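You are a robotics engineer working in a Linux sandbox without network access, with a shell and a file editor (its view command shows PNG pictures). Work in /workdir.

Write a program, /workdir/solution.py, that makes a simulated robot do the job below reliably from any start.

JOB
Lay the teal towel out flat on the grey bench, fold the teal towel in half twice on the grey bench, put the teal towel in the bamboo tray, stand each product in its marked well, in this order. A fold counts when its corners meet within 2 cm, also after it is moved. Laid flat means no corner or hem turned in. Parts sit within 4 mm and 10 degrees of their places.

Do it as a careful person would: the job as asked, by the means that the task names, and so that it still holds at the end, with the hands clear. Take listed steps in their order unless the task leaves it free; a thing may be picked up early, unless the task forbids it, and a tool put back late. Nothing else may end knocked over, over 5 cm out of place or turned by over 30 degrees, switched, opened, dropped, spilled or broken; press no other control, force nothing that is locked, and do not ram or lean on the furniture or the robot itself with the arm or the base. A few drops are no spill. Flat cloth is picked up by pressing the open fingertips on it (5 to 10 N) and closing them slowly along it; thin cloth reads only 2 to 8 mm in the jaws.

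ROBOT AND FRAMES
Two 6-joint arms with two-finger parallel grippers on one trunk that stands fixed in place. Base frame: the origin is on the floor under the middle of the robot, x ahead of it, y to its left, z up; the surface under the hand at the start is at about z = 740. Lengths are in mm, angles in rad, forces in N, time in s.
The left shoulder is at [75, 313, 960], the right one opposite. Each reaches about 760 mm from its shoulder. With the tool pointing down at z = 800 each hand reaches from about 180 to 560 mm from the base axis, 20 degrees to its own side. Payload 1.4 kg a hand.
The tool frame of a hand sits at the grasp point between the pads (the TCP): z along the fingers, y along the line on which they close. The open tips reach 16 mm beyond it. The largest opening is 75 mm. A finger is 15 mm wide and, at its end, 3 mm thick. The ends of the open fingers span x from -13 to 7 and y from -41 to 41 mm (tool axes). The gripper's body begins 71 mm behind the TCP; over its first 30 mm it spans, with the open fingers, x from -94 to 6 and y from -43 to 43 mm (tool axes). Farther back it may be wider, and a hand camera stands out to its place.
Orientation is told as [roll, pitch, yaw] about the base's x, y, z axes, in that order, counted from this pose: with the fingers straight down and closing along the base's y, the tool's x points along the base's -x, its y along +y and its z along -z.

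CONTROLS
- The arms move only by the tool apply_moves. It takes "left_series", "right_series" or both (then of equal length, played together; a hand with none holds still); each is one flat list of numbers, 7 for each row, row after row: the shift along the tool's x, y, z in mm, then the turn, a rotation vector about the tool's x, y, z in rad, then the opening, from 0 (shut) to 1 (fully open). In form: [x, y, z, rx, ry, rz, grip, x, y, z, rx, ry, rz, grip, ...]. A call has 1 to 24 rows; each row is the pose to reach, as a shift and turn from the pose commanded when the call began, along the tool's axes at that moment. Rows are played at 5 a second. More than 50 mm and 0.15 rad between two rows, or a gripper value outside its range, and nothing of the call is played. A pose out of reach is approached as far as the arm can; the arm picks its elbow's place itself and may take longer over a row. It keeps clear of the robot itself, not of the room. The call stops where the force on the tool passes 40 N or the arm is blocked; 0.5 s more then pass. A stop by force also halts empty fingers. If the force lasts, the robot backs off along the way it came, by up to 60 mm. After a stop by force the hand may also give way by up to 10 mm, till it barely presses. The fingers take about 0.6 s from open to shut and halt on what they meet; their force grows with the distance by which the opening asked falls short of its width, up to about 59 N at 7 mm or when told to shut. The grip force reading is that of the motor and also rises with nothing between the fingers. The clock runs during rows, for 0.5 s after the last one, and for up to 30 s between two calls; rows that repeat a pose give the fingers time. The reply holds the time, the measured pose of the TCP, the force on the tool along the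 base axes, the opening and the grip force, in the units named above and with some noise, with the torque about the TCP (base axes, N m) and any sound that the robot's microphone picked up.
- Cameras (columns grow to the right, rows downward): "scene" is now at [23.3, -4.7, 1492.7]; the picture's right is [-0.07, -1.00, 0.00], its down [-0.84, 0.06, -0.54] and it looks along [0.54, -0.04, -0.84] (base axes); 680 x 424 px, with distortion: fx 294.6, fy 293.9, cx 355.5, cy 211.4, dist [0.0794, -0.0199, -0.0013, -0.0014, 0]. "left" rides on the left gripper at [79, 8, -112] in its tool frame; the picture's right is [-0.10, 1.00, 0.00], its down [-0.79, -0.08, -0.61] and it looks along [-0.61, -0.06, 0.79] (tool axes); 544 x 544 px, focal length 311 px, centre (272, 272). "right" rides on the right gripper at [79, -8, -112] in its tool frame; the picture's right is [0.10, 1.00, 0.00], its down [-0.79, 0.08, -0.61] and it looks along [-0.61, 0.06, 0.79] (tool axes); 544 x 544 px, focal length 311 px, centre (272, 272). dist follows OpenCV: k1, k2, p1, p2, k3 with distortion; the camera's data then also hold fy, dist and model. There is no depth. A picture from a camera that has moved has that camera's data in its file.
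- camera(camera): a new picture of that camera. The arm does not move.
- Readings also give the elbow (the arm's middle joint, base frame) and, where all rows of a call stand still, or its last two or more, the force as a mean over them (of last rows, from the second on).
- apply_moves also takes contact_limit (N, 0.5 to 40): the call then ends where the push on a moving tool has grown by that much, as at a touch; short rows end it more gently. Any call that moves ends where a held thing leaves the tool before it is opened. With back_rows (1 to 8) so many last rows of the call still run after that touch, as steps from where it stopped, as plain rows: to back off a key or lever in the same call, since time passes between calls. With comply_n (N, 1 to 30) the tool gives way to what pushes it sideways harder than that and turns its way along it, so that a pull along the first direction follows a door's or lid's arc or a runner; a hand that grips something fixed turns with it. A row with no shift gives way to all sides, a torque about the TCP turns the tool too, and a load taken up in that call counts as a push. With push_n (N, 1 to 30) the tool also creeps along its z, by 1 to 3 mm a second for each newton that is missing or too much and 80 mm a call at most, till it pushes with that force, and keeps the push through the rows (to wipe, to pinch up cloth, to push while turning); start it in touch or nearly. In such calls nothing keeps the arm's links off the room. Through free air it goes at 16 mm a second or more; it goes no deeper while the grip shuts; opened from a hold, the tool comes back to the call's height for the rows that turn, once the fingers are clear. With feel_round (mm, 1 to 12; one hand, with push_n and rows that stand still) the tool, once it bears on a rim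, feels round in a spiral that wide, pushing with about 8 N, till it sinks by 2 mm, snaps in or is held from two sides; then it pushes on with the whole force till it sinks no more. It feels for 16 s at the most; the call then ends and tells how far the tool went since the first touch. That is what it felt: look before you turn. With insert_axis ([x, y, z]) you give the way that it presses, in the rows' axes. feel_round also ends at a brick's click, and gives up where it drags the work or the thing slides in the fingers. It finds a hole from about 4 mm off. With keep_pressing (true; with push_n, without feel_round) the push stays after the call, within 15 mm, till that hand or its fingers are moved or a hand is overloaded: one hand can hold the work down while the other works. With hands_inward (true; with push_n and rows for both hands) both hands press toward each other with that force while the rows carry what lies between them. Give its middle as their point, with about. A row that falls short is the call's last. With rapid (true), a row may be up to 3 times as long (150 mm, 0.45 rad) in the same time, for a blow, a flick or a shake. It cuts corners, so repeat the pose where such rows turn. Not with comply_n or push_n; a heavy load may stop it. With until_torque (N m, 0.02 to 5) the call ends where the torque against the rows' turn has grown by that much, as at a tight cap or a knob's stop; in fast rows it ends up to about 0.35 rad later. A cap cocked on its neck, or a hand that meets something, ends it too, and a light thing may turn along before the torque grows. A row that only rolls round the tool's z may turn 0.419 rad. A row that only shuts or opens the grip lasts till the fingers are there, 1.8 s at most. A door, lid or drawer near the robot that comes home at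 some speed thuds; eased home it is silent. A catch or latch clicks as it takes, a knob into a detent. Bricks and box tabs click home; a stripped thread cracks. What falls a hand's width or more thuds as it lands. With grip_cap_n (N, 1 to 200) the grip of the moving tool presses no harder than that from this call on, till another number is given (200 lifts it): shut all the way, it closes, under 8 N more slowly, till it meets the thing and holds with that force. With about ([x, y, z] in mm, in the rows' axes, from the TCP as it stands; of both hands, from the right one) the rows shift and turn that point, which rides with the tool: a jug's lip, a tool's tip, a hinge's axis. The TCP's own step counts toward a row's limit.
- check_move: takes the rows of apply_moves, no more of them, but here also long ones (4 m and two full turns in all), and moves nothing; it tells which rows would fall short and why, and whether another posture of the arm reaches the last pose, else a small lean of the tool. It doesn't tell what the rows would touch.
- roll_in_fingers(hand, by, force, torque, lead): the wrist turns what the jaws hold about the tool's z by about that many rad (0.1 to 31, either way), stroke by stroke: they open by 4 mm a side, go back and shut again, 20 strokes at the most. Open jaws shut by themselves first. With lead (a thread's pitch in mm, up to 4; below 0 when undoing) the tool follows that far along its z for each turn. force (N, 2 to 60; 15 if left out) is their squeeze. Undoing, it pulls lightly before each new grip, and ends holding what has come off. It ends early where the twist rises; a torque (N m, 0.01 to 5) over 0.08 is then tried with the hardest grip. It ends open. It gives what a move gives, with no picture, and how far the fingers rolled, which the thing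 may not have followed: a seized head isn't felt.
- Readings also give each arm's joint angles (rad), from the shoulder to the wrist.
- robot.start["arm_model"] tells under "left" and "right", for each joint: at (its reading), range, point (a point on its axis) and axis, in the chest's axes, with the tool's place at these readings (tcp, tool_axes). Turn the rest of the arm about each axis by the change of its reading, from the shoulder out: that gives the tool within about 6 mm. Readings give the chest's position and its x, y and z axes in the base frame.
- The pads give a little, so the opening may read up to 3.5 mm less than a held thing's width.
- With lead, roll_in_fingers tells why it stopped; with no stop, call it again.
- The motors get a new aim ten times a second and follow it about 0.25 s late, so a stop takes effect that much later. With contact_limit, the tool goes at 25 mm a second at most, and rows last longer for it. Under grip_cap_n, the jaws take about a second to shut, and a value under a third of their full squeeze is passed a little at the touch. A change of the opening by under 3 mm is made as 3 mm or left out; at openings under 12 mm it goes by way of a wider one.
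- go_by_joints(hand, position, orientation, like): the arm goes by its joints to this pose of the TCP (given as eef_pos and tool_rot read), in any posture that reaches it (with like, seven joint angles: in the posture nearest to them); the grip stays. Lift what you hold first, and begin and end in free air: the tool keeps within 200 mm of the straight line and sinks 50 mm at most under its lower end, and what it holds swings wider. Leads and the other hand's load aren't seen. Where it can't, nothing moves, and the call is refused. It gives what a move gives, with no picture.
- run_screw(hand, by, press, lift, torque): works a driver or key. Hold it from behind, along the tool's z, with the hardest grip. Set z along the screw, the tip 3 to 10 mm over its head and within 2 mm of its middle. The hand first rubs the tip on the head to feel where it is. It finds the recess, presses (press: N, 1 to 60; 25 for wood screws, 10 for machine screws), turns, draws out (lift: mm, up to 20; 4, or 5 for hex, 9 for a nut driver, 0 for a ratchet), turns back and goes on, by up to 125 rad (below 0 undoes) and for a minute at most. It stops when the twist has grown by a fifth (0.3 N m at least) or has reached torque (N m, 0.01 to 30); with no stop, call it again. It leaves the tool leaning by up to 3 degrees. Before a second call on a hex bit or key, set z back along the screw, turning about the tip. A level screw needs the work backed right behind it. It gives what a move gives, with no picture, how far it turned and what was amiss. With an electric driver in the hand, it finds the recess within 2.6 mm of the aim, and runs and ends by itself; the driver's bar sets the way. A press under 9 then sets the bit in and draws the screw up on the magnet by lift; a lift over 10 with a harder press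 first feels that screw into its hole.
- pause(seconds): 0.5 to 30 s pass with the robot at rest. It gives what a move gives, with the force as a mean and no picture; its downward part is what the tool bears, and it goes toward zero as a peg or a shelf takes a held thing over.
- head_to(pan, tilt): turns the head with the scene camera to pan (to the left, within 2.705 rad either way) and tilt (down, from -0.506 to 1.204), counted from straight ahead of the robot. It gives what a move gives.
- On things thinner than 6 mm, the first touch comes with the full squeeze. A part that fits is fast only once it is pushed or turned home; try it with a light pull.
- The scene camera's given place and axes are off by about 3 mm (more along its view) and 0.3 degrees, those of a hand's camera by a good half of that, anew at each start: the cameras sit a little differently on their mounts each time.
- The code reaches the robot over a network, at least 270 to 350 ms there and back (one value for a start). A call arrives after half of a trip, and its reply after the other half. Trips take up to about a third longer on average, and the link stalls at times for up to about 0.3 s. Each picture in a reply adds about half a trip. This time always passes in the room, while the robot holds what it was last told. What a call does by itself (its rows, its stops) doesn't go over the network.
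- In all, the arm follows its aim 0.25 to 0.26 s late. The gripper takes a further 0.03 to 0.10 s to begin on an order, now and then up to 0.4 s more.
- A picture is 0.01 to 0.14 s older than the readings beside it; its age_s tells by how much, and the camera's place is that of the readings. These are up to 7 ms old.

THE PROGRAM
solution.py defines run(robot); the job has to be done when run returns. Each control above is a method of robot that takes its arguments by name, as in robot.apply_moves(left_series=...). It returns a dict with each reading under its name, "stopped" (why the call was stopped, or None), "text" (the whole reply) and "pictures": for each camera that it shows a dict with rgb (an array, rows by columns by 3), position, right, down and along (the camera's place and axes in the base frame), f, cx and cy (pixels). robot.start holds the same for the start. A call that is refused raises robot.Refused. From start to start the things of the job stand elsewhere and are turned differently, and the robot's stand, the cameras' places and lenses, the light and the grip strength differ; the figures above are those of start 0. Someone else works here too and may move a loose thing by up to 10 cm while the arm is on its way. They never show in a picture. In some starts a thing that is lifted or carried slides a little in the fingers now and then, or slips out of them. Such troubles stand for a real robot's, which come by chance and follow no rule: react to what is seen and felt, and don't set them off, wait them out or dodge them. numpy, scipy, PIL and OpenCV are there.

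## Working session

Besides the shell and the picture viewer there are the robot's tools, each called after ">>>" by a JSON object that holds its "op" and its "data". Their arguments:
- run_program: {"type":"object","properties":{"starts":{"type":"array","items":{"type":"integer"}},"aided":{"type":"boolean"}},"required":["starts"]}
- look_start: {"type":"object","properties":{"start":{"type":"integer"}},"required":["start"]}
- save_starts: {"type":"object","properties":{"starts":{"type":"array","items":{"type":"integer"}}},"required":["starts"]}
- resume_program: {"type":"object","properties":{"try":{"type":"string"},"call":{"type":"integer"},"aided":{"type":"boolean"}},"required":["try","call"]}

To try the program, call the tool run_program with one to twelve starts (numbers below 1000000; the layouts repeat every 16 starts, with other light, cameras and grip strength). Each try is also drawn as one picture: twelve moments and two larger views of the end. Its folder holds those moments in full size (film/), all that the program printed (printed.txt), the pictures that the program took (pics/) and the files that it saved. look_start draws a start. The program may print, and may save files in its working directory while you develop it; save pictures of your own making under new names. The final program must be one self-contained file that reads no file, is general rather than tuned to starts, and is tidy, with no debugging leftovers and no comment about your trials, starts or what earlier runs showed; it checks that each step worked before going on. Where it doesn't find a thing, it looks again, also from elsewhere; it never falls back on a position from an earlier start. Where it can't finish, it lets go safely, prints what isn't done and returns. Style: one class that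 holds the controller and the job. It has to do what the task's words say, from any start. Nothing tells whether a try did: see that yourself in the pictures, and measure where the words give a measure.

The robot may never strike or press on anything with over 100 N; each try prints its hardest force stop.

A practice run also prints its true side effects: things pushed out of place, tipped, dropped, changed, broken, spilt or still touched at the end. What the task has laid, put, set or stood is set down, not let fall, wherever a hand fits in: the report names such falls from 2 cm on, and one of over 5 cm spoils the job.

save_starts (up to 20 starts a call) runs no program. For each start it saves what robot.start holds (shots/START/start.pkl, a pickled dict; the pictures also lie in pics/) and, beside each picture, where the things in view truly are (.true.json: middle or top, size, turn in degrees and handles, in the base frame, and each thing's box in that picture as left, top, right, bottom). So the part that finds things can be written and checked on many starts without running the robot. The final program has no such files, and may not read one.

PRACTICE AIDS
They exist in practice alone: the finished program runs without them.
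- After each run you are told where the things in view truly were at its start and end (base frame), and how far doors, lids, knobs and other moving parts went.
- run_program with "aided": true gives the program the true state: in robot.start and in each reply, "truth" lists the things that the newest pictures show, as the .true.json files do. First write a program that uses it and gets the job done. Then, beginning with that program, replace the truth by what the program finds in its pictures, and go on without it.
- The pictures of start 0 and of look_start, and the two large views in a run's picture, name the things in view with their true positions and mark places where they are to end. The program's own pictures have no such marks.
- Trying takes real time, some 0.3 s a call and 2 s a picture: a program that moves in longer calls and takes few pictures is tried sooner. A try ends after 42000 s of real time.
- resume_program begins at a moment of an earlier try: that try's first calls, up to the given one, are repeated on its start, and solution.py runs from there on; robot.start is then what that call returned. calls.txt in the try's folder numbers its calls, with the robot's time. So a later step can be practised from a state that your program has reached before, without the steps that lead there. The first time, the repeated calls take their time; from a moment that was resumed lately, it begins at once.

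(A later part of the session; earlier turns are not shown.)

>>> {"op": "run_program", "data": {"starts": [186,187,188,189,190,191,192,193,194,195,196,197], "aided": true}}

```text
start 186: the program ran to its end; ended at 978 s after 384 calls; force stops 8, the hardest at 66 N; side effects: none; picture: runs/082_start186/film.png
truly, at the start (base frame, mm): teal towel middle [404.0, 1.0, 758.0], its own corners [[280.0, -23.0, 743.0], [403.0, -98.0, 743.0], [526.0, -28.0, 743.0], [370.0, 110.0, 743.0]], 35% lying open; grey bench top [600.0, -55.0, 740.0], turned -90.0 degrees; facial tray top [419.0, -454.0, 745.0], turned -70.0 degrees; facial caddy middle [663.0, 120.0, 750.0], turned -77.0 degrees; small cleanser bottle middle [473.0, 244.0, 792.0], turned -85.0 degrees; small toner bottle middle [478.0, 176.0, 788.0], turned -85.0 degrees; small serum bottle middle [452.0, 385.0, 752.0], turned -176.0 degrees; small mask jar middle [411.0, 170.0, 769.0], turned -85.0 degrees; small cream jar middle [399.0, 306.0, 768.0], turned -85.0 degrees; small eye gel vial middle [405.0, 238.0, 776.0], turned -85.0 degrees; goods board middle [439.0, 241.0, 744.0], turned -85.0 degrees; bamboo tray middle [419.0, -454.0, 751.0], turned -70.0 degrees
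truly, at the end (base frame, mm): teal towel middle [340.0, 7.0, 751.0], its own corners [[367.0, 53.0, 743.0], [213.0, 46.0, 743.0], [284.0, -196.0, 743.0], [246.0, 96.0, 747.0]], 45% lying open; grey bench top [600.0, -55.0, 740.0], turned -90.0 degrees; facial tray top [419.0, -454.0, 745.0], turned -70.0 degrees; facial caddy middle [662.0, 120.0, 750.0], turned -78.0 degrees; small cleanser bottle middle [686.0, 192.0, 790.0], turned -107.0 degrees; small toner bottle middle [700.0, 129.0, 786.0], turned -144.0 degrees; small serum bottle middle [714.0, 65.0, 779.0], turned 36.0 degrees; small mask jar middle [626.0, 178.0, 767.0], turned -136.0 degrees; small cream jar middle [639.0, 114.0, 766.0], turned -104.0 degrees; small eye gel vial middle [652.0, 53.0, 774.0], turned -118.0 degrees; bamboo tray middle [419.0, -454.0, 751.0], turned -70.0 degrees; goods board middle [439.0, 241.0, 744.0], turned -85.0 degrees
 33 R18/5n1+L25/3 85  92  93  96 f1 [[5,-4],[-7,4]] m11 m8| [[11,0],[4,8],[-12,10]] 25 m25 h-7| [[11,-2],[8,7],[-13,13]] 29 m29 h-9|AGAIN 360  25 R32/5n0-R26/4n0+L16/4 47 R32/3n1.....+L-3/7 44 LONG se 1|to 1|ey 2|cr 1|ma 1|cl 1|END 977

start 187: the program ran to its end; ended at 1018 s after 367 calls; force stops 0; side effects: none; picture: runs/082_start187/film.png
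truly, at the start (base frame, mm): teal towel middle [404.0, 1.0, 758.0], its own corners [[280.0, -23.0, 743.0], [403.0, -98.0, 743.0], [526.0, -28.0, 743.0], [370.0, 110.0, 743.0]], 35% lying open; grey bench top [600.0, -55.0, 740.0], turned -90.0 degrees; facial tray top [324.0, -349.0, 745.0], turned -85.0 degrees; facial caddy middle [637.0, 150.0, 750.0], turned 8.0 degrees; small cleanser bottle middle [469.0, 241.0, 792.0], turned -84.0 degrees; small toner bottle middle [476.0, 174.0, 788.0], turned -84.0 degrees; small serum bottle middle [453.0, 383.0, 752.0], turned -172.0 degrees; small mask jar middle [408.0, 167.0, 769.0], turned -84.0 degrees; small cream jar middle [394.0, 302.0, 768.0], turned -84.0 degrees; small eye gel vial middle [401.0, 235.0, 776.0], turned -84.0 degrees; bamboo tray middle [324.0, -349.0, 751.0], turned -85.0 degrees; goods board middle [435.0, 238.0, 744.0], turned -84.0 degrees
truly, at the end (base frame, mm): teal towel middle [430.0, -70.0, 752.0], its own corners [[279.0, -220.0, 743.0], [439.0, -70.0, 743.0], [499.0, 15.0, 743.0], [550.0, -67.0, 763.0]], 44% lying open; grey bench top [600.0, -55.0, 740.0], turned -90.0 degrees; facial tray top [324.0, -349.0, 745.0], turned -85.0 degrees; facial caddy middle [637.0, 150.0, 750.0], turned 8.0 degrees; small cleanser bottle middle [569.0, 177.0, 790.0], turned -109.0 degrees; small toner bottle middle [632.0, 187.0, 786.0], turned -79.0 degrees; small serum bottle middle [695.0, 196.0, 779.0], turned -1.0 degrees; small mask jar middle [578.0, 116.0, 767.0], turned -25.0 degrees; small cream jar middle [642.0, 125.0, 766.0], turned -89.0 degrees; small eye gel vial middle [704.0, 135.0, 774.0], turned -122.0 degrees; bamboo tray middle [324.0, -349.0, 751.0], turned -85.0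 degrees; goods board middle [435.0, 238.0, 744.0], turned -84.0 degrees
 34 R20/4n1+L23/4 94  97 f1 [[11,-16],[-16,-1]] m20AGAIN 200  51 R32/4n0-R17/4n1-L3/8 53 R17/4n1-L24/4 51 R30/4n1+L9/7 51 R32/75 51 R30/2n1.-L6/1 35 R15/75 35 R-10/4n1... 43 LONG ey 1|cr 0 False [-229.   87.  -12.] 0|ma 1|se 1|cr 1|cl 1|to 1|END 1018

start 188: the program ran to its end; ended at 898 s after 364 calls; force stops 0; side effects: none; picture: runs/082_start188/film.png
truly, at the start (base frame, mm): teal towel middle [404.0, -49.0, 758.0], its own corners [[280.0, -73.0, 743.0], [403.0, -148.0, 743.0], [526.0, -78.0, 743.0], [370.0, 60.0, 743.0]], 35% lying open; grey bench top [600.0, -105.0, 740.0], turned -90.0 degrees; facial tray top [448.0, -420.0, 745.0], turned -120.0 degrees; facial caddy middle [647.0, 178.0, 750.0], turned 140.0 degrees; small cleanser bottle middle [469.0, 192.0, 792.0], turned -101.0 degrees; small toner bottle middle [456.0, 125.0, 788.0], turned -101.0 degrees; small serum bottle middle [482.0, 258.0, 781.0], turned -101.0 degrees; small mask jar middle [390.0, 137.0, 769.0], turned -101.0 degrees; small cream jar middle [415.0, 271.0, 768.0], turned -101.0 degrees; small eye gel vial middle [402.0, 204.0, 776.0], turned -101.0 degrees; goods board middle [436.0, 198.0, 744.0], turned -101.0 degrees
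truly, at the end (base frame, mm): teal towel middle [411.0, -85.0, 743.0], its own corners [[257.0, 69.0, 743.0], [261.0, -237.0, 743.0], [563.0, -244.0, 743.0], [564.0, 72.0, 743.0]], 100% lying open; grey bench top [600.0, -105.0, 740.0], turned -90.0 degrees; facial tray top [448.0, -420.0, 745.0], turned -120.0 degrees; facial caddy middle [648.0, 178.0, 750.0], turned 140.0 degrees; small cleanser bottle middle [672.0, 107.0, 790.0], turned -64.0 degrees; small toner bottle middle [625.0, 149.0, 786.0], turned -112.0 degrees; small serum bottle middle [575.0, 190.0, 779.0], turned -88.0 degrees; small mask jar middle [713.0, 156.0, 767.0], turned -90.0 degrees; small cream jar middle [664.0, 197.0, 766.0], turned -106.0 degrees; small eye gel vial middle [615.0, 238.0, 774.0], turned -151.0 degrees; bamboo tray middle [448.0, -420.0, 751.0], turned -120.0 degrees; goods board middle [436.0, 198.0, 744.0], turned -101.0 degrees
 33 R19/5n1+L18/4 93  97 f1 [[6,-1],[-10,-7]] m14 m6| [[8,11],[11,-4],[-16,15]] 33 m21 h4| [[6,10],[14,-3],[-11,16]] 32 m31 h-14|AGAIN 271  25 R14/75 25 R12/6n1.-L9/4 45 R29/5n1.+R17/4n1.+L9/6 93  98 AGAIN 564  61  97 LONG ma 1|cl 1|cr 1|se 1|ey 1|to 1|END 897

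start 189: the program ran to its end; ended at 969 s after 358 calls; force stops 0; side effects: none; picture: runs/082_start189/film.png
truly, at the start (base frame, mm): teal towel middle [404.0, 101.0, 758.0], its own corners [[280.0, 77.0, 743.0], [403.0, 2.0, 743.0], [526.0, 72.0, 743.0], [370.0, 210.0, 743.0]], 35% lying open; grey bench top [600.0, 45.0, 740.0], turned -90.0 degrees; facial tray top [360.0, -261.0, 745.0], turned -110.0 degrees; facial caddy middle [668.0, 263.0, 750.0], turned 71.0 degrees; small cleanser bottle middle [466.0, 339.0, 792.0], turned -94.0 degrees; small toner bottle middle [461.0, 271.0, 788.0], turned -94.0 degrees; small serum bottle middle [471.0, 407.0, 781.0], turned -94.0 degrees; small mask jar middle [393.0, 276.0, 769.0], turned -94.0 degrees; small cream jar middle [373.0, 459.0, 764.0], turned 179.0 degrees; small eye gel vial middle [398.0, 344.0, 776.0], turned -94.0 degrees; bamboo tray middle [360.0, -261.0, 751.0], turned -110.0 degrees; goods board middle [432.0, 341.0, 744.0], turned -94.0 degrees
truly, at the end (base frame, mm): teal towel middle [311.0, 103.0, 753.0], its own corners [[402.0, 191.0, 770.0], [407.0, 53.0, 747.0], [242.0, -43.0, 794.0], [405.0, 70.0, 754.0]], 40% lying open; grey bench top [600.0, 45.0, 740.0], turned -90.0 degrees; facial tray top [360.0, -261.0, 745.0], turned -110.0 degrees; facial caddy middle [668.0, 263.0, 750.0], turned 71.0 degrees; small cleanser bottle middle [609.0, 214.0, 790.0], turned -68.0 degrees; small toner bottle middle [633.0, 275.0, 786.0], turned -154.0 degrees; small serum bottle middle [654.0, 335.0, 779.0], turned -45.0 degrees; small mask jar middle [670.0, 193.0, 767.0], turned -74.0 degrees; small cream jar middle [689.0, 254.0, 766.0], turned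 146.0 degrees; small eye gel vial middle [712.0, 314.0, 774.0], turned -80.0 degrees; goods board middle [432.0, 341.0, 744.0], turned -94.0 degrees; bamboo tray middle [360.0, -261.0, 751.0], turned -110.0 degrees
 33 R18/4n1+L15/6 89  96  97  98  100 f1 [[0,7],[-15,10]] m21AGAIN 236  51  47 R18/45 47 R12/4 47 R25/4n0.....-L6/4 54 R32/1n1+L31/4 31 R16/45 31 R1/4n1-L22/4 46 R29/5n1+L6/2 38 LONG ey 1|cr 1|se 1|ma 1|to 1|cl 1|END 969

start 190: the program ran to its end; ended at 933 s after 356 calls; force stops 0; side effects: none; picture: runs/082_start190/film.png
truly, at the start (base frame, mm): teal towel middle [404.0, 1.0, 758.0], its own corners [[280.0, -23.0, 743.0], [403.0, -98.0, 743.0], [526.0, -28.0, 743.0], [370.0, 110.0, 743.0]], 35% lying open; grey bench top [600.0, -55.0, 740.0], turned -90.0 degrees; facial tray top [448.0, -449.0, 745.0], turned -80.0 degrees; facial caddy middle [658.0, 205.0, 750.0], turned 89.0 degrees; small cleanser bottle middle [487.0, 266.0, 792.0], turned -91.0 degrees; small toner bottle middle [485.0, 198.0, 788.0], turned -91.0 degrees; small serum bottle middle [488.0, 334.0, 781.0], turned -91.0 degrees; small mask jar middle [417.0, 200.0, 769.0], turned -91.0 degrees; small cream jar middle [420.0, 336.0, 768.0], turned -91.0 degrees; small eye gel vial middle [419.0, 268.0, 776.0], turned -91.0 degrees; goods board middle [453.0, 267.0, 744.0], turned -91.0 degrees; bamboo tray middle [448.0, -449.0, 751.0], turned -80.0 degrees
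truly, at the end (base frame, mm): teal towel middle [443.0, -163.0, 756.0], its own corners [[500.0, -31.0, 743.0], [531.0, -210.0, 743.0], [233.0, -195.0, 751.0], [511.0, -241.0, 743.0]], 40% lying open; grey bench top [600.0, -55.0, 740.0], turned -90.0 degrees; facial tray top [448.0, -449.0, 745.0], turned -80.0 degrees; facial caddy middle [658.0, 205.0, 750.0], turned 88.0 degrees; small cleanser bottle middle [617.0, 142.0, 790.0], turned -62.0 degrees; small toner bottle middle [621.0, 207.0, 786.0], turned 34.0 degrees; small serum bottle middle [623.0, 269.0, 779.0], turned -18.0 degrees; small mask jar middle [681.0, 140.0, 767.0], turned -90.0 degrees; small cream jar middle [683.0, 205.0, 766.0], turned -127.0 degrees; small eye gel vial middle [685.0, 269.0, 774.0], turned -89.0 degrees; bamboo tray middle [448.0, -449.0, 751.0], turned -80.0 degrees; goods board middle [453.0, 267.0, 744.0], turned -91.0 degrees
 33 R20/4n1+L22/3 82  90  92  97 f1 [[3,8],[-12,8]] m15 m4| [[-8,27],[-7,13],[-41,24]] 48 m44 h-18|AGAIN 310  26 R20/4n0+L17/4 39 R32/5n1-R11/4n1+L9/1 30 R29/4n1+R7/4n1+L27/4 82  90  94  38 LONG ma 1|cr 1|ey 1|se 1|to 1|cl 1|END 933

start 191: the program ran to its end; ended at 997 s after 370 calls; force stops 0; side effects: none; picture: runs/082_start191/film.png
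truly, at the start (base frame, mm): teal towel middle [404.0, 1.0, 758.0], its own corners [[280.0, -23.0, 743.0], [403.0, -98.0, 743.0], [526.0, -28.0, 743.0], [370.0, 110.0, 743.0]], 35% lying open; grey bench top [600.0, -55.0, 740.0], turned -90.0 degrees; facial tray top [351.0, -432.0, 745.0], turned -81.0 degrees; facial caddy middle [666.0, 119.0, 750.0], turned 67.0 degrees; small cleanser bottle middle [485.0, 246.0, 792.0], turned -91.0 degrees; small toner bottle middle [484.0, 178.0, 788.0], turned -91.0 degrees; small serum bottle middle [486.0, 314.0, 781.0], turned -91.0 degrees; small mask jar middle [416.0, 179.0, 769.0], turned -91.0 degrees; small cream jar middle [418.0, 315.0, 768.0], turned -91.0 degrees; small eye gel vial middle [417.0, 247.0, 776.0], turned -91.0 degrees; goods board middle [451.0, 247.0, 744.0], turned -91.0 degrees; bamboo tray middle [351.0, -432.0, 751.0], turned -81.0 degrees
truly, at the end (base frame, mm): teal towel middle [314.0, -23.0, 749.0], its own corners [[282.0, 69.0, 743.0], [208.0, -188.0, 749.0], [375.0, -85.0, 743.0], [370.0, 178.0, 749.0]], 64% lying open; grey bench top [600.0, -55.0, 740.0], turned -90.0 degrees; facial tray top [351.0, -432.0, 745.0], turned -81.0 degrees; facial caddy middle [666.0, 118.0, 750.0], turned 67.0 degrees; small cleanser bottle middle [607.0, 72.0, 790.0], turned -67.0 degrees; small toner bottle middle [632.0, 133.0, 786.0], turned -151.0 degrees; small serum bottle middle [657.0, 191.0, 779.0], turned -43.0 degrees; small mask jar middle [664.0, 50.0, 767.0], turned -94.0 degrees; small cream jar middle [688.0, 108.0, 766.0], turned -91.0 degrees; small eye gel vial middle [714.0, 168.0, 774.0], turned -93.0 degrees; bamboo tray middle [351.0, -432.0, 751.0], turned -81.0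 degrees; goods board middle [451.0, 247.0, 744.0], turned -91.0 degrees
 33 R14/5n1+L30/3 78  84 R15/5n1-L19/0...+L12/10 41 R11/45 41 R6/4n1..-L0/8 33 R15/75 33 R-7/8n0..-L20/4 35 R15/3 35 R8/3 33 R32/5n1-L12/4 63 LONG ey 1|cr 1|ma 1|se 1|to 1|cl 1|END 996

start 192: the program ran to its end; ended at 1063 s after 400 calls; force stops 0; side effects: none; picture: runs/082_start192/film.png
truly, at the start (base frame, mm): teal towel middle [404.0, 1.0, 758.0], its own corners [[280.0, -23.0, 743.0], [403.0, -98.0, 743.0], [526.0, -28.0, 743.0], [370.0, 110.0, 743.0]], 35% lying open; grey bench top [600.0, -55.0, 740.0], turned -90.0 degrees; facial tray top [399.0, -414.0, 745.0], turned -112.0 degrees; facial caddy middle [657.0, 210.0, 750.0], turned 38.0 degrees; small cleanser bottle middle [472.0, 266.0, 792.0], turned -85.0 degrees; small toner bottle middle [478.0, 199.0, 788.0], turned -85.0 degrees; small serum bottle middle [467.0, 334.0, 781.0], turned -85.0 degrees; small mask jar middle [410.0, 193.0, 769.0], turned -85.0 degrees; small cream jar middle [399.0, 329.0, 768.0], turned -85.0 degrees; small eye gel vial middle [405.0, 261.0, 776.0], turned -85.0 degrees; goods board middle [439.0, 264.0, 744.0], turned -85.0 degrees; bamboo tray middle [399.0, -414.0, 751.0], turned -112.0 degrees
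truly, at the end (base frame, mm): teal towel middle [340.0, -61.0, 752.0], its own corners [[349.0, 86.0, 747.0], [432.0, -25.0, 750.0], [423.0, -90.0, 750.0], [414.0, 29.0, 743.0]], 37% lying open; grey bench top [600.0, -55.0, 740.0], turned -90.0 degrees; facial tray top [399.0, -414.0, 745.0], turned -112.0 degrees; facial caddy middle [657.0, 210.0, 750.0], turned 38.0 degrees; small cleanser bottle middle [584.0, 200.0, 790.0], turned -52.0 degrees; small toner bottle middle [635.0, 240.0, 786.0], turned -139.0 degrees; small serum bottle middle [685.0, 279.0, 779.0], turned -32.0 degrees; small mask jar middle [623.0, 151.0, 767.0], turned -84.0 degrees; small cream jar middle [673.0, 191.0, 766.0], turned -80.0 degrees; small eye gel vial middle [724.0, 230.0, 774.0], turned -100.0 degrees; bamboo tray middle [399.0, -414.0, 751.0], turned -112.0 degrees; goods board middle [439.0, 264.0, 744.0], turned -85.0 degrees
 33 R19/4n1+L25/4 88  96 f1 [[5,-57],[-8,-57]] m34AGAIN 171  50  46 R31/4n0..-L16/3 61  96  100 f1 [[2,9],[-11,5]] m15 m6| [[8,6],[22,5],[-8,15]] 31 m29 h7| [[9,7],[27,5],[14,12]] 27 m17 h22|AGAIN 534  25 R15/6n0....-L27/5 36 LONG cr 1|ma 1|ey 1|se 0 False [-217.   54.  -12.] 0|se 1|to 1|cl 1|END 1062

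start 193: the program ran to its end; ended at 950 s after 398 calls; force stops 0; side effects: none; picture: runs/082_start193/film.png
truly, at the start (base frame, mm): teal towel middle [404.0, 1.0, 758.0], its own corners [[280.0, -23.0, 743.0], [403.0, -98.0, 743.0], [526.0, -28.0, 743.0], [370.0, 110.0, 743.0]], 35% lying open; grey bench top [600.0, -55.0, 740.0], turned -90.0 degrees; facial tray top [405.0, -368.0, 745.0], turned -71.0 degrees; facial caddy middle [634.0, 233.0, 750.0], turned 106.0 degrees; small cleanser bottle middle [462.0, 247.0, 792.0], turned -90.0 degrees; small toner bottle middle [463.0, 179.0, 788.0], turned -90.0 degrees; small serum bottle middle [461.0, 315.0, 781.0], turned -90.0 degrees; small mask jar middle [395.0, 178.0, 769.0], turned -90.0 degrees; small cream jar middle [393.0, 314.0, 768.0], turned -90.0 degrees; small eye gel vial middle [394.0, 246.0, 776.0], turned -90.0 degrees; goods board middle [428.0, 247.0, 744.0], turned -90.0 degrees; bamboo tray middle [405.0, -368.0, 751.0], turned -71.0 degrees
truly, at the end (base frame, mm): teal towel middle [379.0, -44.0, 743.0], its own corners [[222.0, 118.0, 743.0], [538.0, 109.0, 743.0], [532.0, -207.0, 743.0], [223.0, -193.0, 762.0]], 100% lying open; grey bench top [600.0, -55.0, 740.0], turned -90.0 degrees; facial tray top [405.0, -368.0, 745.0], turned -71.0 degrees; facial caddy middle [634.0, 233.0, 750.0], turned 106.0 degrees; small cleanser bottle middle [613.0, 161.0, 790.0], turned -76.0 degrees; small toner bottle middle [597.0, 224.0, 786.0], turned -161.0 degrees; small serum bottle middle [581.0, 283.0, 779.0], turned -95.0 degrees; small mask jar middle [674.0, 179.0, 767.0], turned -81.0 degrees; small cream jar middle [658.0, 239.0, 766.0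], turned -138.0 degrees; small eye gel vial middle [640.0, 302.0, 774.0], turned -81.0 degrees; bamboo tray middle [405.0, -368.0, 751.0], turned -71.0 degrees; goods board middle [428.0, 247.0, 744.0], turned -89.0 degrees
 34 R23/4n1+L22/6 91  96  97  96  99  100 f1 [[2,-1],[-7,2]] m11 m5| [[4,9],[-1,5],[-21,6]] 25 m7 h31| [[4,9],[5,8],[-13,14]] 19 m20 h0|AGAIN 342  25 R32/4n0..-L18/2 50  98  101  102  100  102  102  100  102  102 LONG ma 1|cl 1|cr 1|se 1|to 1|ey 1|END 949

start 194: the program ran to its end; ended at 1332 s after 482 calls; force stops 0; side effects: none; picture: runs/082_start194/film.png
truly, at the start (base frame, mm): teal towel middle [404.0, 1.0, 758.0], its own corners [[280.0, -23.0, 743.0], [403.0, -98.0, 743.0], [526.0, -28.0, 743.0], [370.0, 110.0, 743.0]], 35% lying open; grey bench top [600.0, -55.0, 740.0], turned -90.0 degrees; facial tray top [349.0, -353.0, 745.0], turned -75.0 degrees; facial caddy middle [654.0, 155.0, 750.0], turned 75.0 degrees; small cleanser bottle middle [466.0, 233.0, 792.0], turned -92.0 degrees; small toner bottle middle [464.0, 165.0, 788.0], turned -92.0 degrees; small serum bottle middle [467.0, 301.0, 781.0], turned -92.0 degrees; small mask jar middle [396.0, 167.0, 769.0], turned -92.0 degrees; small cream jar middle [400.0, 303.0, 768.0], turned -92.0 degrees; small eye gel vial middle [398.0, 235.0, 776.0], turned -92.0 degrees; goods board middle [432.0, 234.0, 744.0], turned -92.0 degrees; bamboo tray middle [349.0, -353.0, 751.0], turned -75.0 degrees
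truly, at the end (base frame, mm): teal towel middle [351.0, -50.0, 751.0], its own corners [[261.0, 14.0, 755.0], [259.0, 12.0, 749.0], [270.0, 15.0, 743.0], [279.0, 21.0, 768.0]], 27% lying open; grey bench top [600.0, -55.0, 740.0], turned -90.0 degrees; facial tray top [349.0, -353.0, 745.0], turned -75.0 degrees; facial caddy middle [654.0, 155.0, 750.0], turned 75.0 degrees; small cleanser bottle middle [466.0, 233.0, 792.0], turned -91.0 degrees; small toner bottle middle [619.0, 165.0, 786.0], turned -107.0 degrees; small serum bottle middle [635.0, 225.0, 779.0], turned -100.0 degrees; small mask jar middle [661.0, 87.0, 767.0], turned -110.0 degrees; small cream jar middle [677.0, 147.0, 766.0], turned -66.0 degrees; small eye gel vial middle [696.0, 210.0, 774.0], turned -89.0 degrees; goods board middle [432.0, 234.0, 744.0], turned -91.0 degrees; bamboo tray middle [349.0, -353.0, 751.0], turned -75.0 degrees
 33 R18/4n1+L18/5 93  98 f1 [[-5,-2],[-7,-19]] m22AGAIN 161  52  51 R32/3n0-L10/7 53  53  53  53 R32/4n1-L18/3 49 R15/4n1+L25/4 47 R23/5n1.+R18/4n1+L9/3 99 f1 [[4,-1],[-8,2]] m12 m5| [[11,-1],[6,2],[-16,1]] 27 m24 h5| [[11,-2],[9,0],[-9,5]] 22 m21 h2|AGAIN 732  25 LONG ey 1|cr 1|se 1|to 1|ma 1|EXC Unfinished('not in its well: cleanser')

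start 195: the program ran to its end; ended at 1127 s after 423 calls; force stops 2, the hardest at 53 N; side effects: none; picture: runs/082_start195/film.png
truly, at the start (base frame, mm): teal towel middle [404.0, 1.0, 758.0], its own corners [[280.0, -23.0, 743.0], [403.0, -98.0, 743.0], [526.0, -28.0, 743.0], [370.0, 110.0, 743.0]], 35% lying open; grey bench top [600.0, -55.0, 740.0], turned -90.0 degrees; facial caddy middle [641.0, 126.0, 750.0], turned -130.0 degrees; small cleanser bottle middle [475.0, 276.0, 792.0], turned -84.0 degrees; small toner bottle middle [482.0, 208.0, 788.0], turned -84.0 degrees; small serum bottle middle [467.0, 343.0, 781.0], turned -84.0 degrees; small mask jar middle [415.0, 201.0, 769.0], turned -84.0 degrees; small cream jar middle [399.0, 336.0, 768.0], turned -84.0 degrees; small eye gel vial middle [407.0, 268.0, 776.0], turned -84.0 degrees; goods board middle [441.0, 272.0, 744.0], turned -84.0 degrees
truly, at the end (base frame, mm): teal towel middle [400.0, -91.0, 745.0], its own corners [[242.0, 50.0, 743.0], [554.0, 63.0, 754.0], [433.0, -207.0, 743.0], [252.0, -245.0, 756.0]], 86% lying open; grey bench top [600.0, -55.0, 740.0], turned -90.0 degrees; facial tray top [434.0, -433.0, 745.0], turned -121.0 degrees; facial caddy middle [642.0, 124.0, 750.0], turned -129.0 degrees; small cleanser bottle middle [712.0, 150.0, 790.0], turned -112.0 degrees; small toner bottle middle [673.0, 100.0, 786.0], turned -108.0 degrees; small serum bottle middle [632.0, 49.0, 779.0], turned -114.0 degrees; small mask jar middle [664.0, 189.0, 767.0], turned -77.0 degrees; small cream jar middle [624.0, 138.0, 766.0], turned -65.0 degrees; small eye gel vial middle [584.0, 88.0, 774.0], turned -61.0 degrees; bamboo tray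 middle [434.0, -433.0, 751.0], turned -121.0 degrees; goods board middle [441.0, 272.0, 744.0], turned -84.0 degrees
 33 R18/6n1+L21/4 80  90  91  95  99 f1 [[-2,-4],[-7,-7]] m14 m7| [[10,-4],[16,0],[1,3]] 16 m18 h18| [[9,-5],[16,-1],[0,9]] 19 m22 h13|AGAIN 360  26 R23/5n0...... 24 R22/4n0-L10/0-R21/4n0-R23/4n0-R21/4n0-L26/5 36 R24/4n1.-R9/3n1.+L20/5 87 LONG ma 1|cr 1|to 1|cl 1|ey 1|se 1|END 1127

start 196: the program ran to its end; ended at 1047 s after 389 calls; force stops 0; side effects: none; picture: runs/082_start196/film.png
truly, at the start (base frame, mm): teal towel middle [404.0, 1.0, 758.0], its own corners [[280.0, -23.0, 743.0], [403.0, -98.0, 743.0], [526.0, -28.0, 743.0], [370.0, 110.0, 743.0]], 35% lying open; grey bench top [600.0, -55.0, 740.0], turned -90.0 degrees; facial tray top [365.0, -434.0, 745.0], turned -77.0 degrees; facial caddy middle [647.0, 181.0, 750.0], turned 169.0 degrees; small cleanser bottle middle [468.0, 219.0, 792.0], turned -97.0 degrees; small toner bottle middle [460.0, 152.0, 788.0], turned -97.0 degrees; small serum bottle middle [477.0, 287.0, 781.0], turned -97.0 degrees; small mask jar middle [392.0, 160.0, 769.0], turned -97.0 degrees; small cream jar middle [409.0, 295.0, 768.0], turned -97.0 degrees; small eye gel vial middle [401.0, 228.0, 776.0], turned -97.0 degrees; goods board middle [435.0, 223.0, 744.0], turned -97.0 degrees; bamboo tray middle [365.0, -434.0, 751.0], turned -77.0 degrees
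truly, at the end (base frame, mm): teal towel middle [380.0, -45.0, 744.0], its own corners [[234.0, -194.0, 747.0], [234.0, 101.0, 746.0], [434.0, 111.0, 744.0], [423.0, -198.0, 743.0]], 79% lying open; grey bench top [600.0, -55.0, 740.0], turned -90.0 degrees; facial tray top [365.0, -434.0, 745.0], turned -77.0 degrees; facial caddy middle [647.0, 181.0, 750.0], turned 169.0 degrees; small cleanser bottle middle [704.0, 133.0, 790.0], turned -120.0 degrees; small toner bottle middle [641.0, 143.0, 786.0], turned -132.0 degrees; small serum bottle middle [578.0, 155.0, 779.0], turned -111.0 degrees; small mask jar middle [714.0, 194.0, 767.0], turned -104.0 degrees; small cream jar middle [652.0, 203.0, 766.0], turned -105.0 degrees; small eye gel vial middle [589.0, 217.0, 774.0], turned -114.0 degrees; bamboo tray middle [365.0, -434.0, 751.0], turned -77.0 degrees; goods board middle [435.0, 223.0, 744.0], turned -97.0 degrees
 34 R18/5n1+L19/1 49 R24/4 28 R14/3n1.-R17/3n1+R12/3n1+L18/3 101 f1 [[2,3],[-5,2]] m10 m4| [[-5,9],[-7,9],[-24,12]] 26 m25 h-7| [[-4,9],[-4,11],[-23,18]] 30 m30 h-11|AGAIN 472  26 R28/5n0....+L32/4 26 R21/5n1....+L27/5 78 LONG ma 1|cl 1|cr 1|se 1|to 1|ey 1|END 1047

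start 197: the program ran to its end; ended at 1326 s after 528 calls; force stops 0; side effects: none; picture: runs/082_start197/film.png
truly, at the start (base frame, mm): teal towel middle [404.0, 1.0, 758.0], its own corners [[280.0, -23.0, 743.0], [403.0, -98.0, 743.0], [526.0, -28.0, 743.0], [370.0, 110.0, 743.0]], 35% lying open; grey bench top [600.0, -55.0, 740.0], turned -90.0 degrees; facial tray top [400.0, -438.0, 745.0], turned -100.0 degrees; facial caddy middle [677.0, 196.0, 750.0], turned 147.0 degrees; small cleanser bottle middle [485.0, 214.0, 792.0], turned -98.0 degrees; small toner bottle middle [476.0, 147.0, 788.0], turned -98.0 degrees; small serum bottle middle [495.0, 282.0, 781.0], turned -98.0 degrees; small mask jar middle [408.0, 157.0, 769.0], turned -98.0 degrees; small cream jar middle [427.0, 291.0, 768.0], turned -98.0 degrees; small eye gel vial middle [418.0, 224.0, 776.0], turned -98.0 degrees; goods board middle [452.0, 219.0, 744.0], turned -98.0 degrees
truly, at the end (base frame, mm): teal towel middle [389.0, -66.0, 743.0], its own corners [[226.0, -219.0, 743.0], [234.0, 93.0, 743.0], [546.0, 92.0, 743.0], [524.0, -202.0, 743.0]], 100% lying open; grey bench top [600.0, -55.0, 740.0], turned -90.0 degrees; facial tray top [400.0, -438.0, 745.0], turned -100.0 degrees; facial caddy middle [701.0, 191.0, 750.0], turned 146.0 degrees; small cleanser bottle middle [734.0, 126.0, 790.0], turned -99.0 degrees; small toner bottle middle [680.0, 161.0, 786.0], turned -71.0 degrees; small serum bottle middle [494.0, 283.0, 781.0], turned -98.0 degrees; small mask jar middle [393.0, 2.0, 766.0], turned -122.0 degrees; small cream jar middle [715.0, 210.0, 766.0], turned -105.0 degrees; small eye gel vial middle [662.0, 248.0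, 774.0], turned -91.0 degrees; bamboo tray middle [400.0, -438.0, 751.0], turned -100.0 degrees; goods board middle [451.0, 220.0, 744.0], turned -98.0 degrees
 33 R20/4n1+L21/6 89  96 f1 [[7,-1],[-13,15]] m18 m7| [[8,5],[33,-15],[20,-26]] 36 m31 h11| [[7,3],[33,-15],[20,-20]] 36 m31 h13|AGAIN 270  27 R18/5n0.-L21/4 44 R29/4n1-L21/6 68  96  98  98  97  98  98  97  100 LONG cl 1|ma 0 False [-364. -173.  -16.] 89|ma 0 False [-363. -171.  -16.] 89|ma 2 False [-373. -173.  -15.] 0|cr 1|ey 1|to 1|EXC RuntimeError('long')
```

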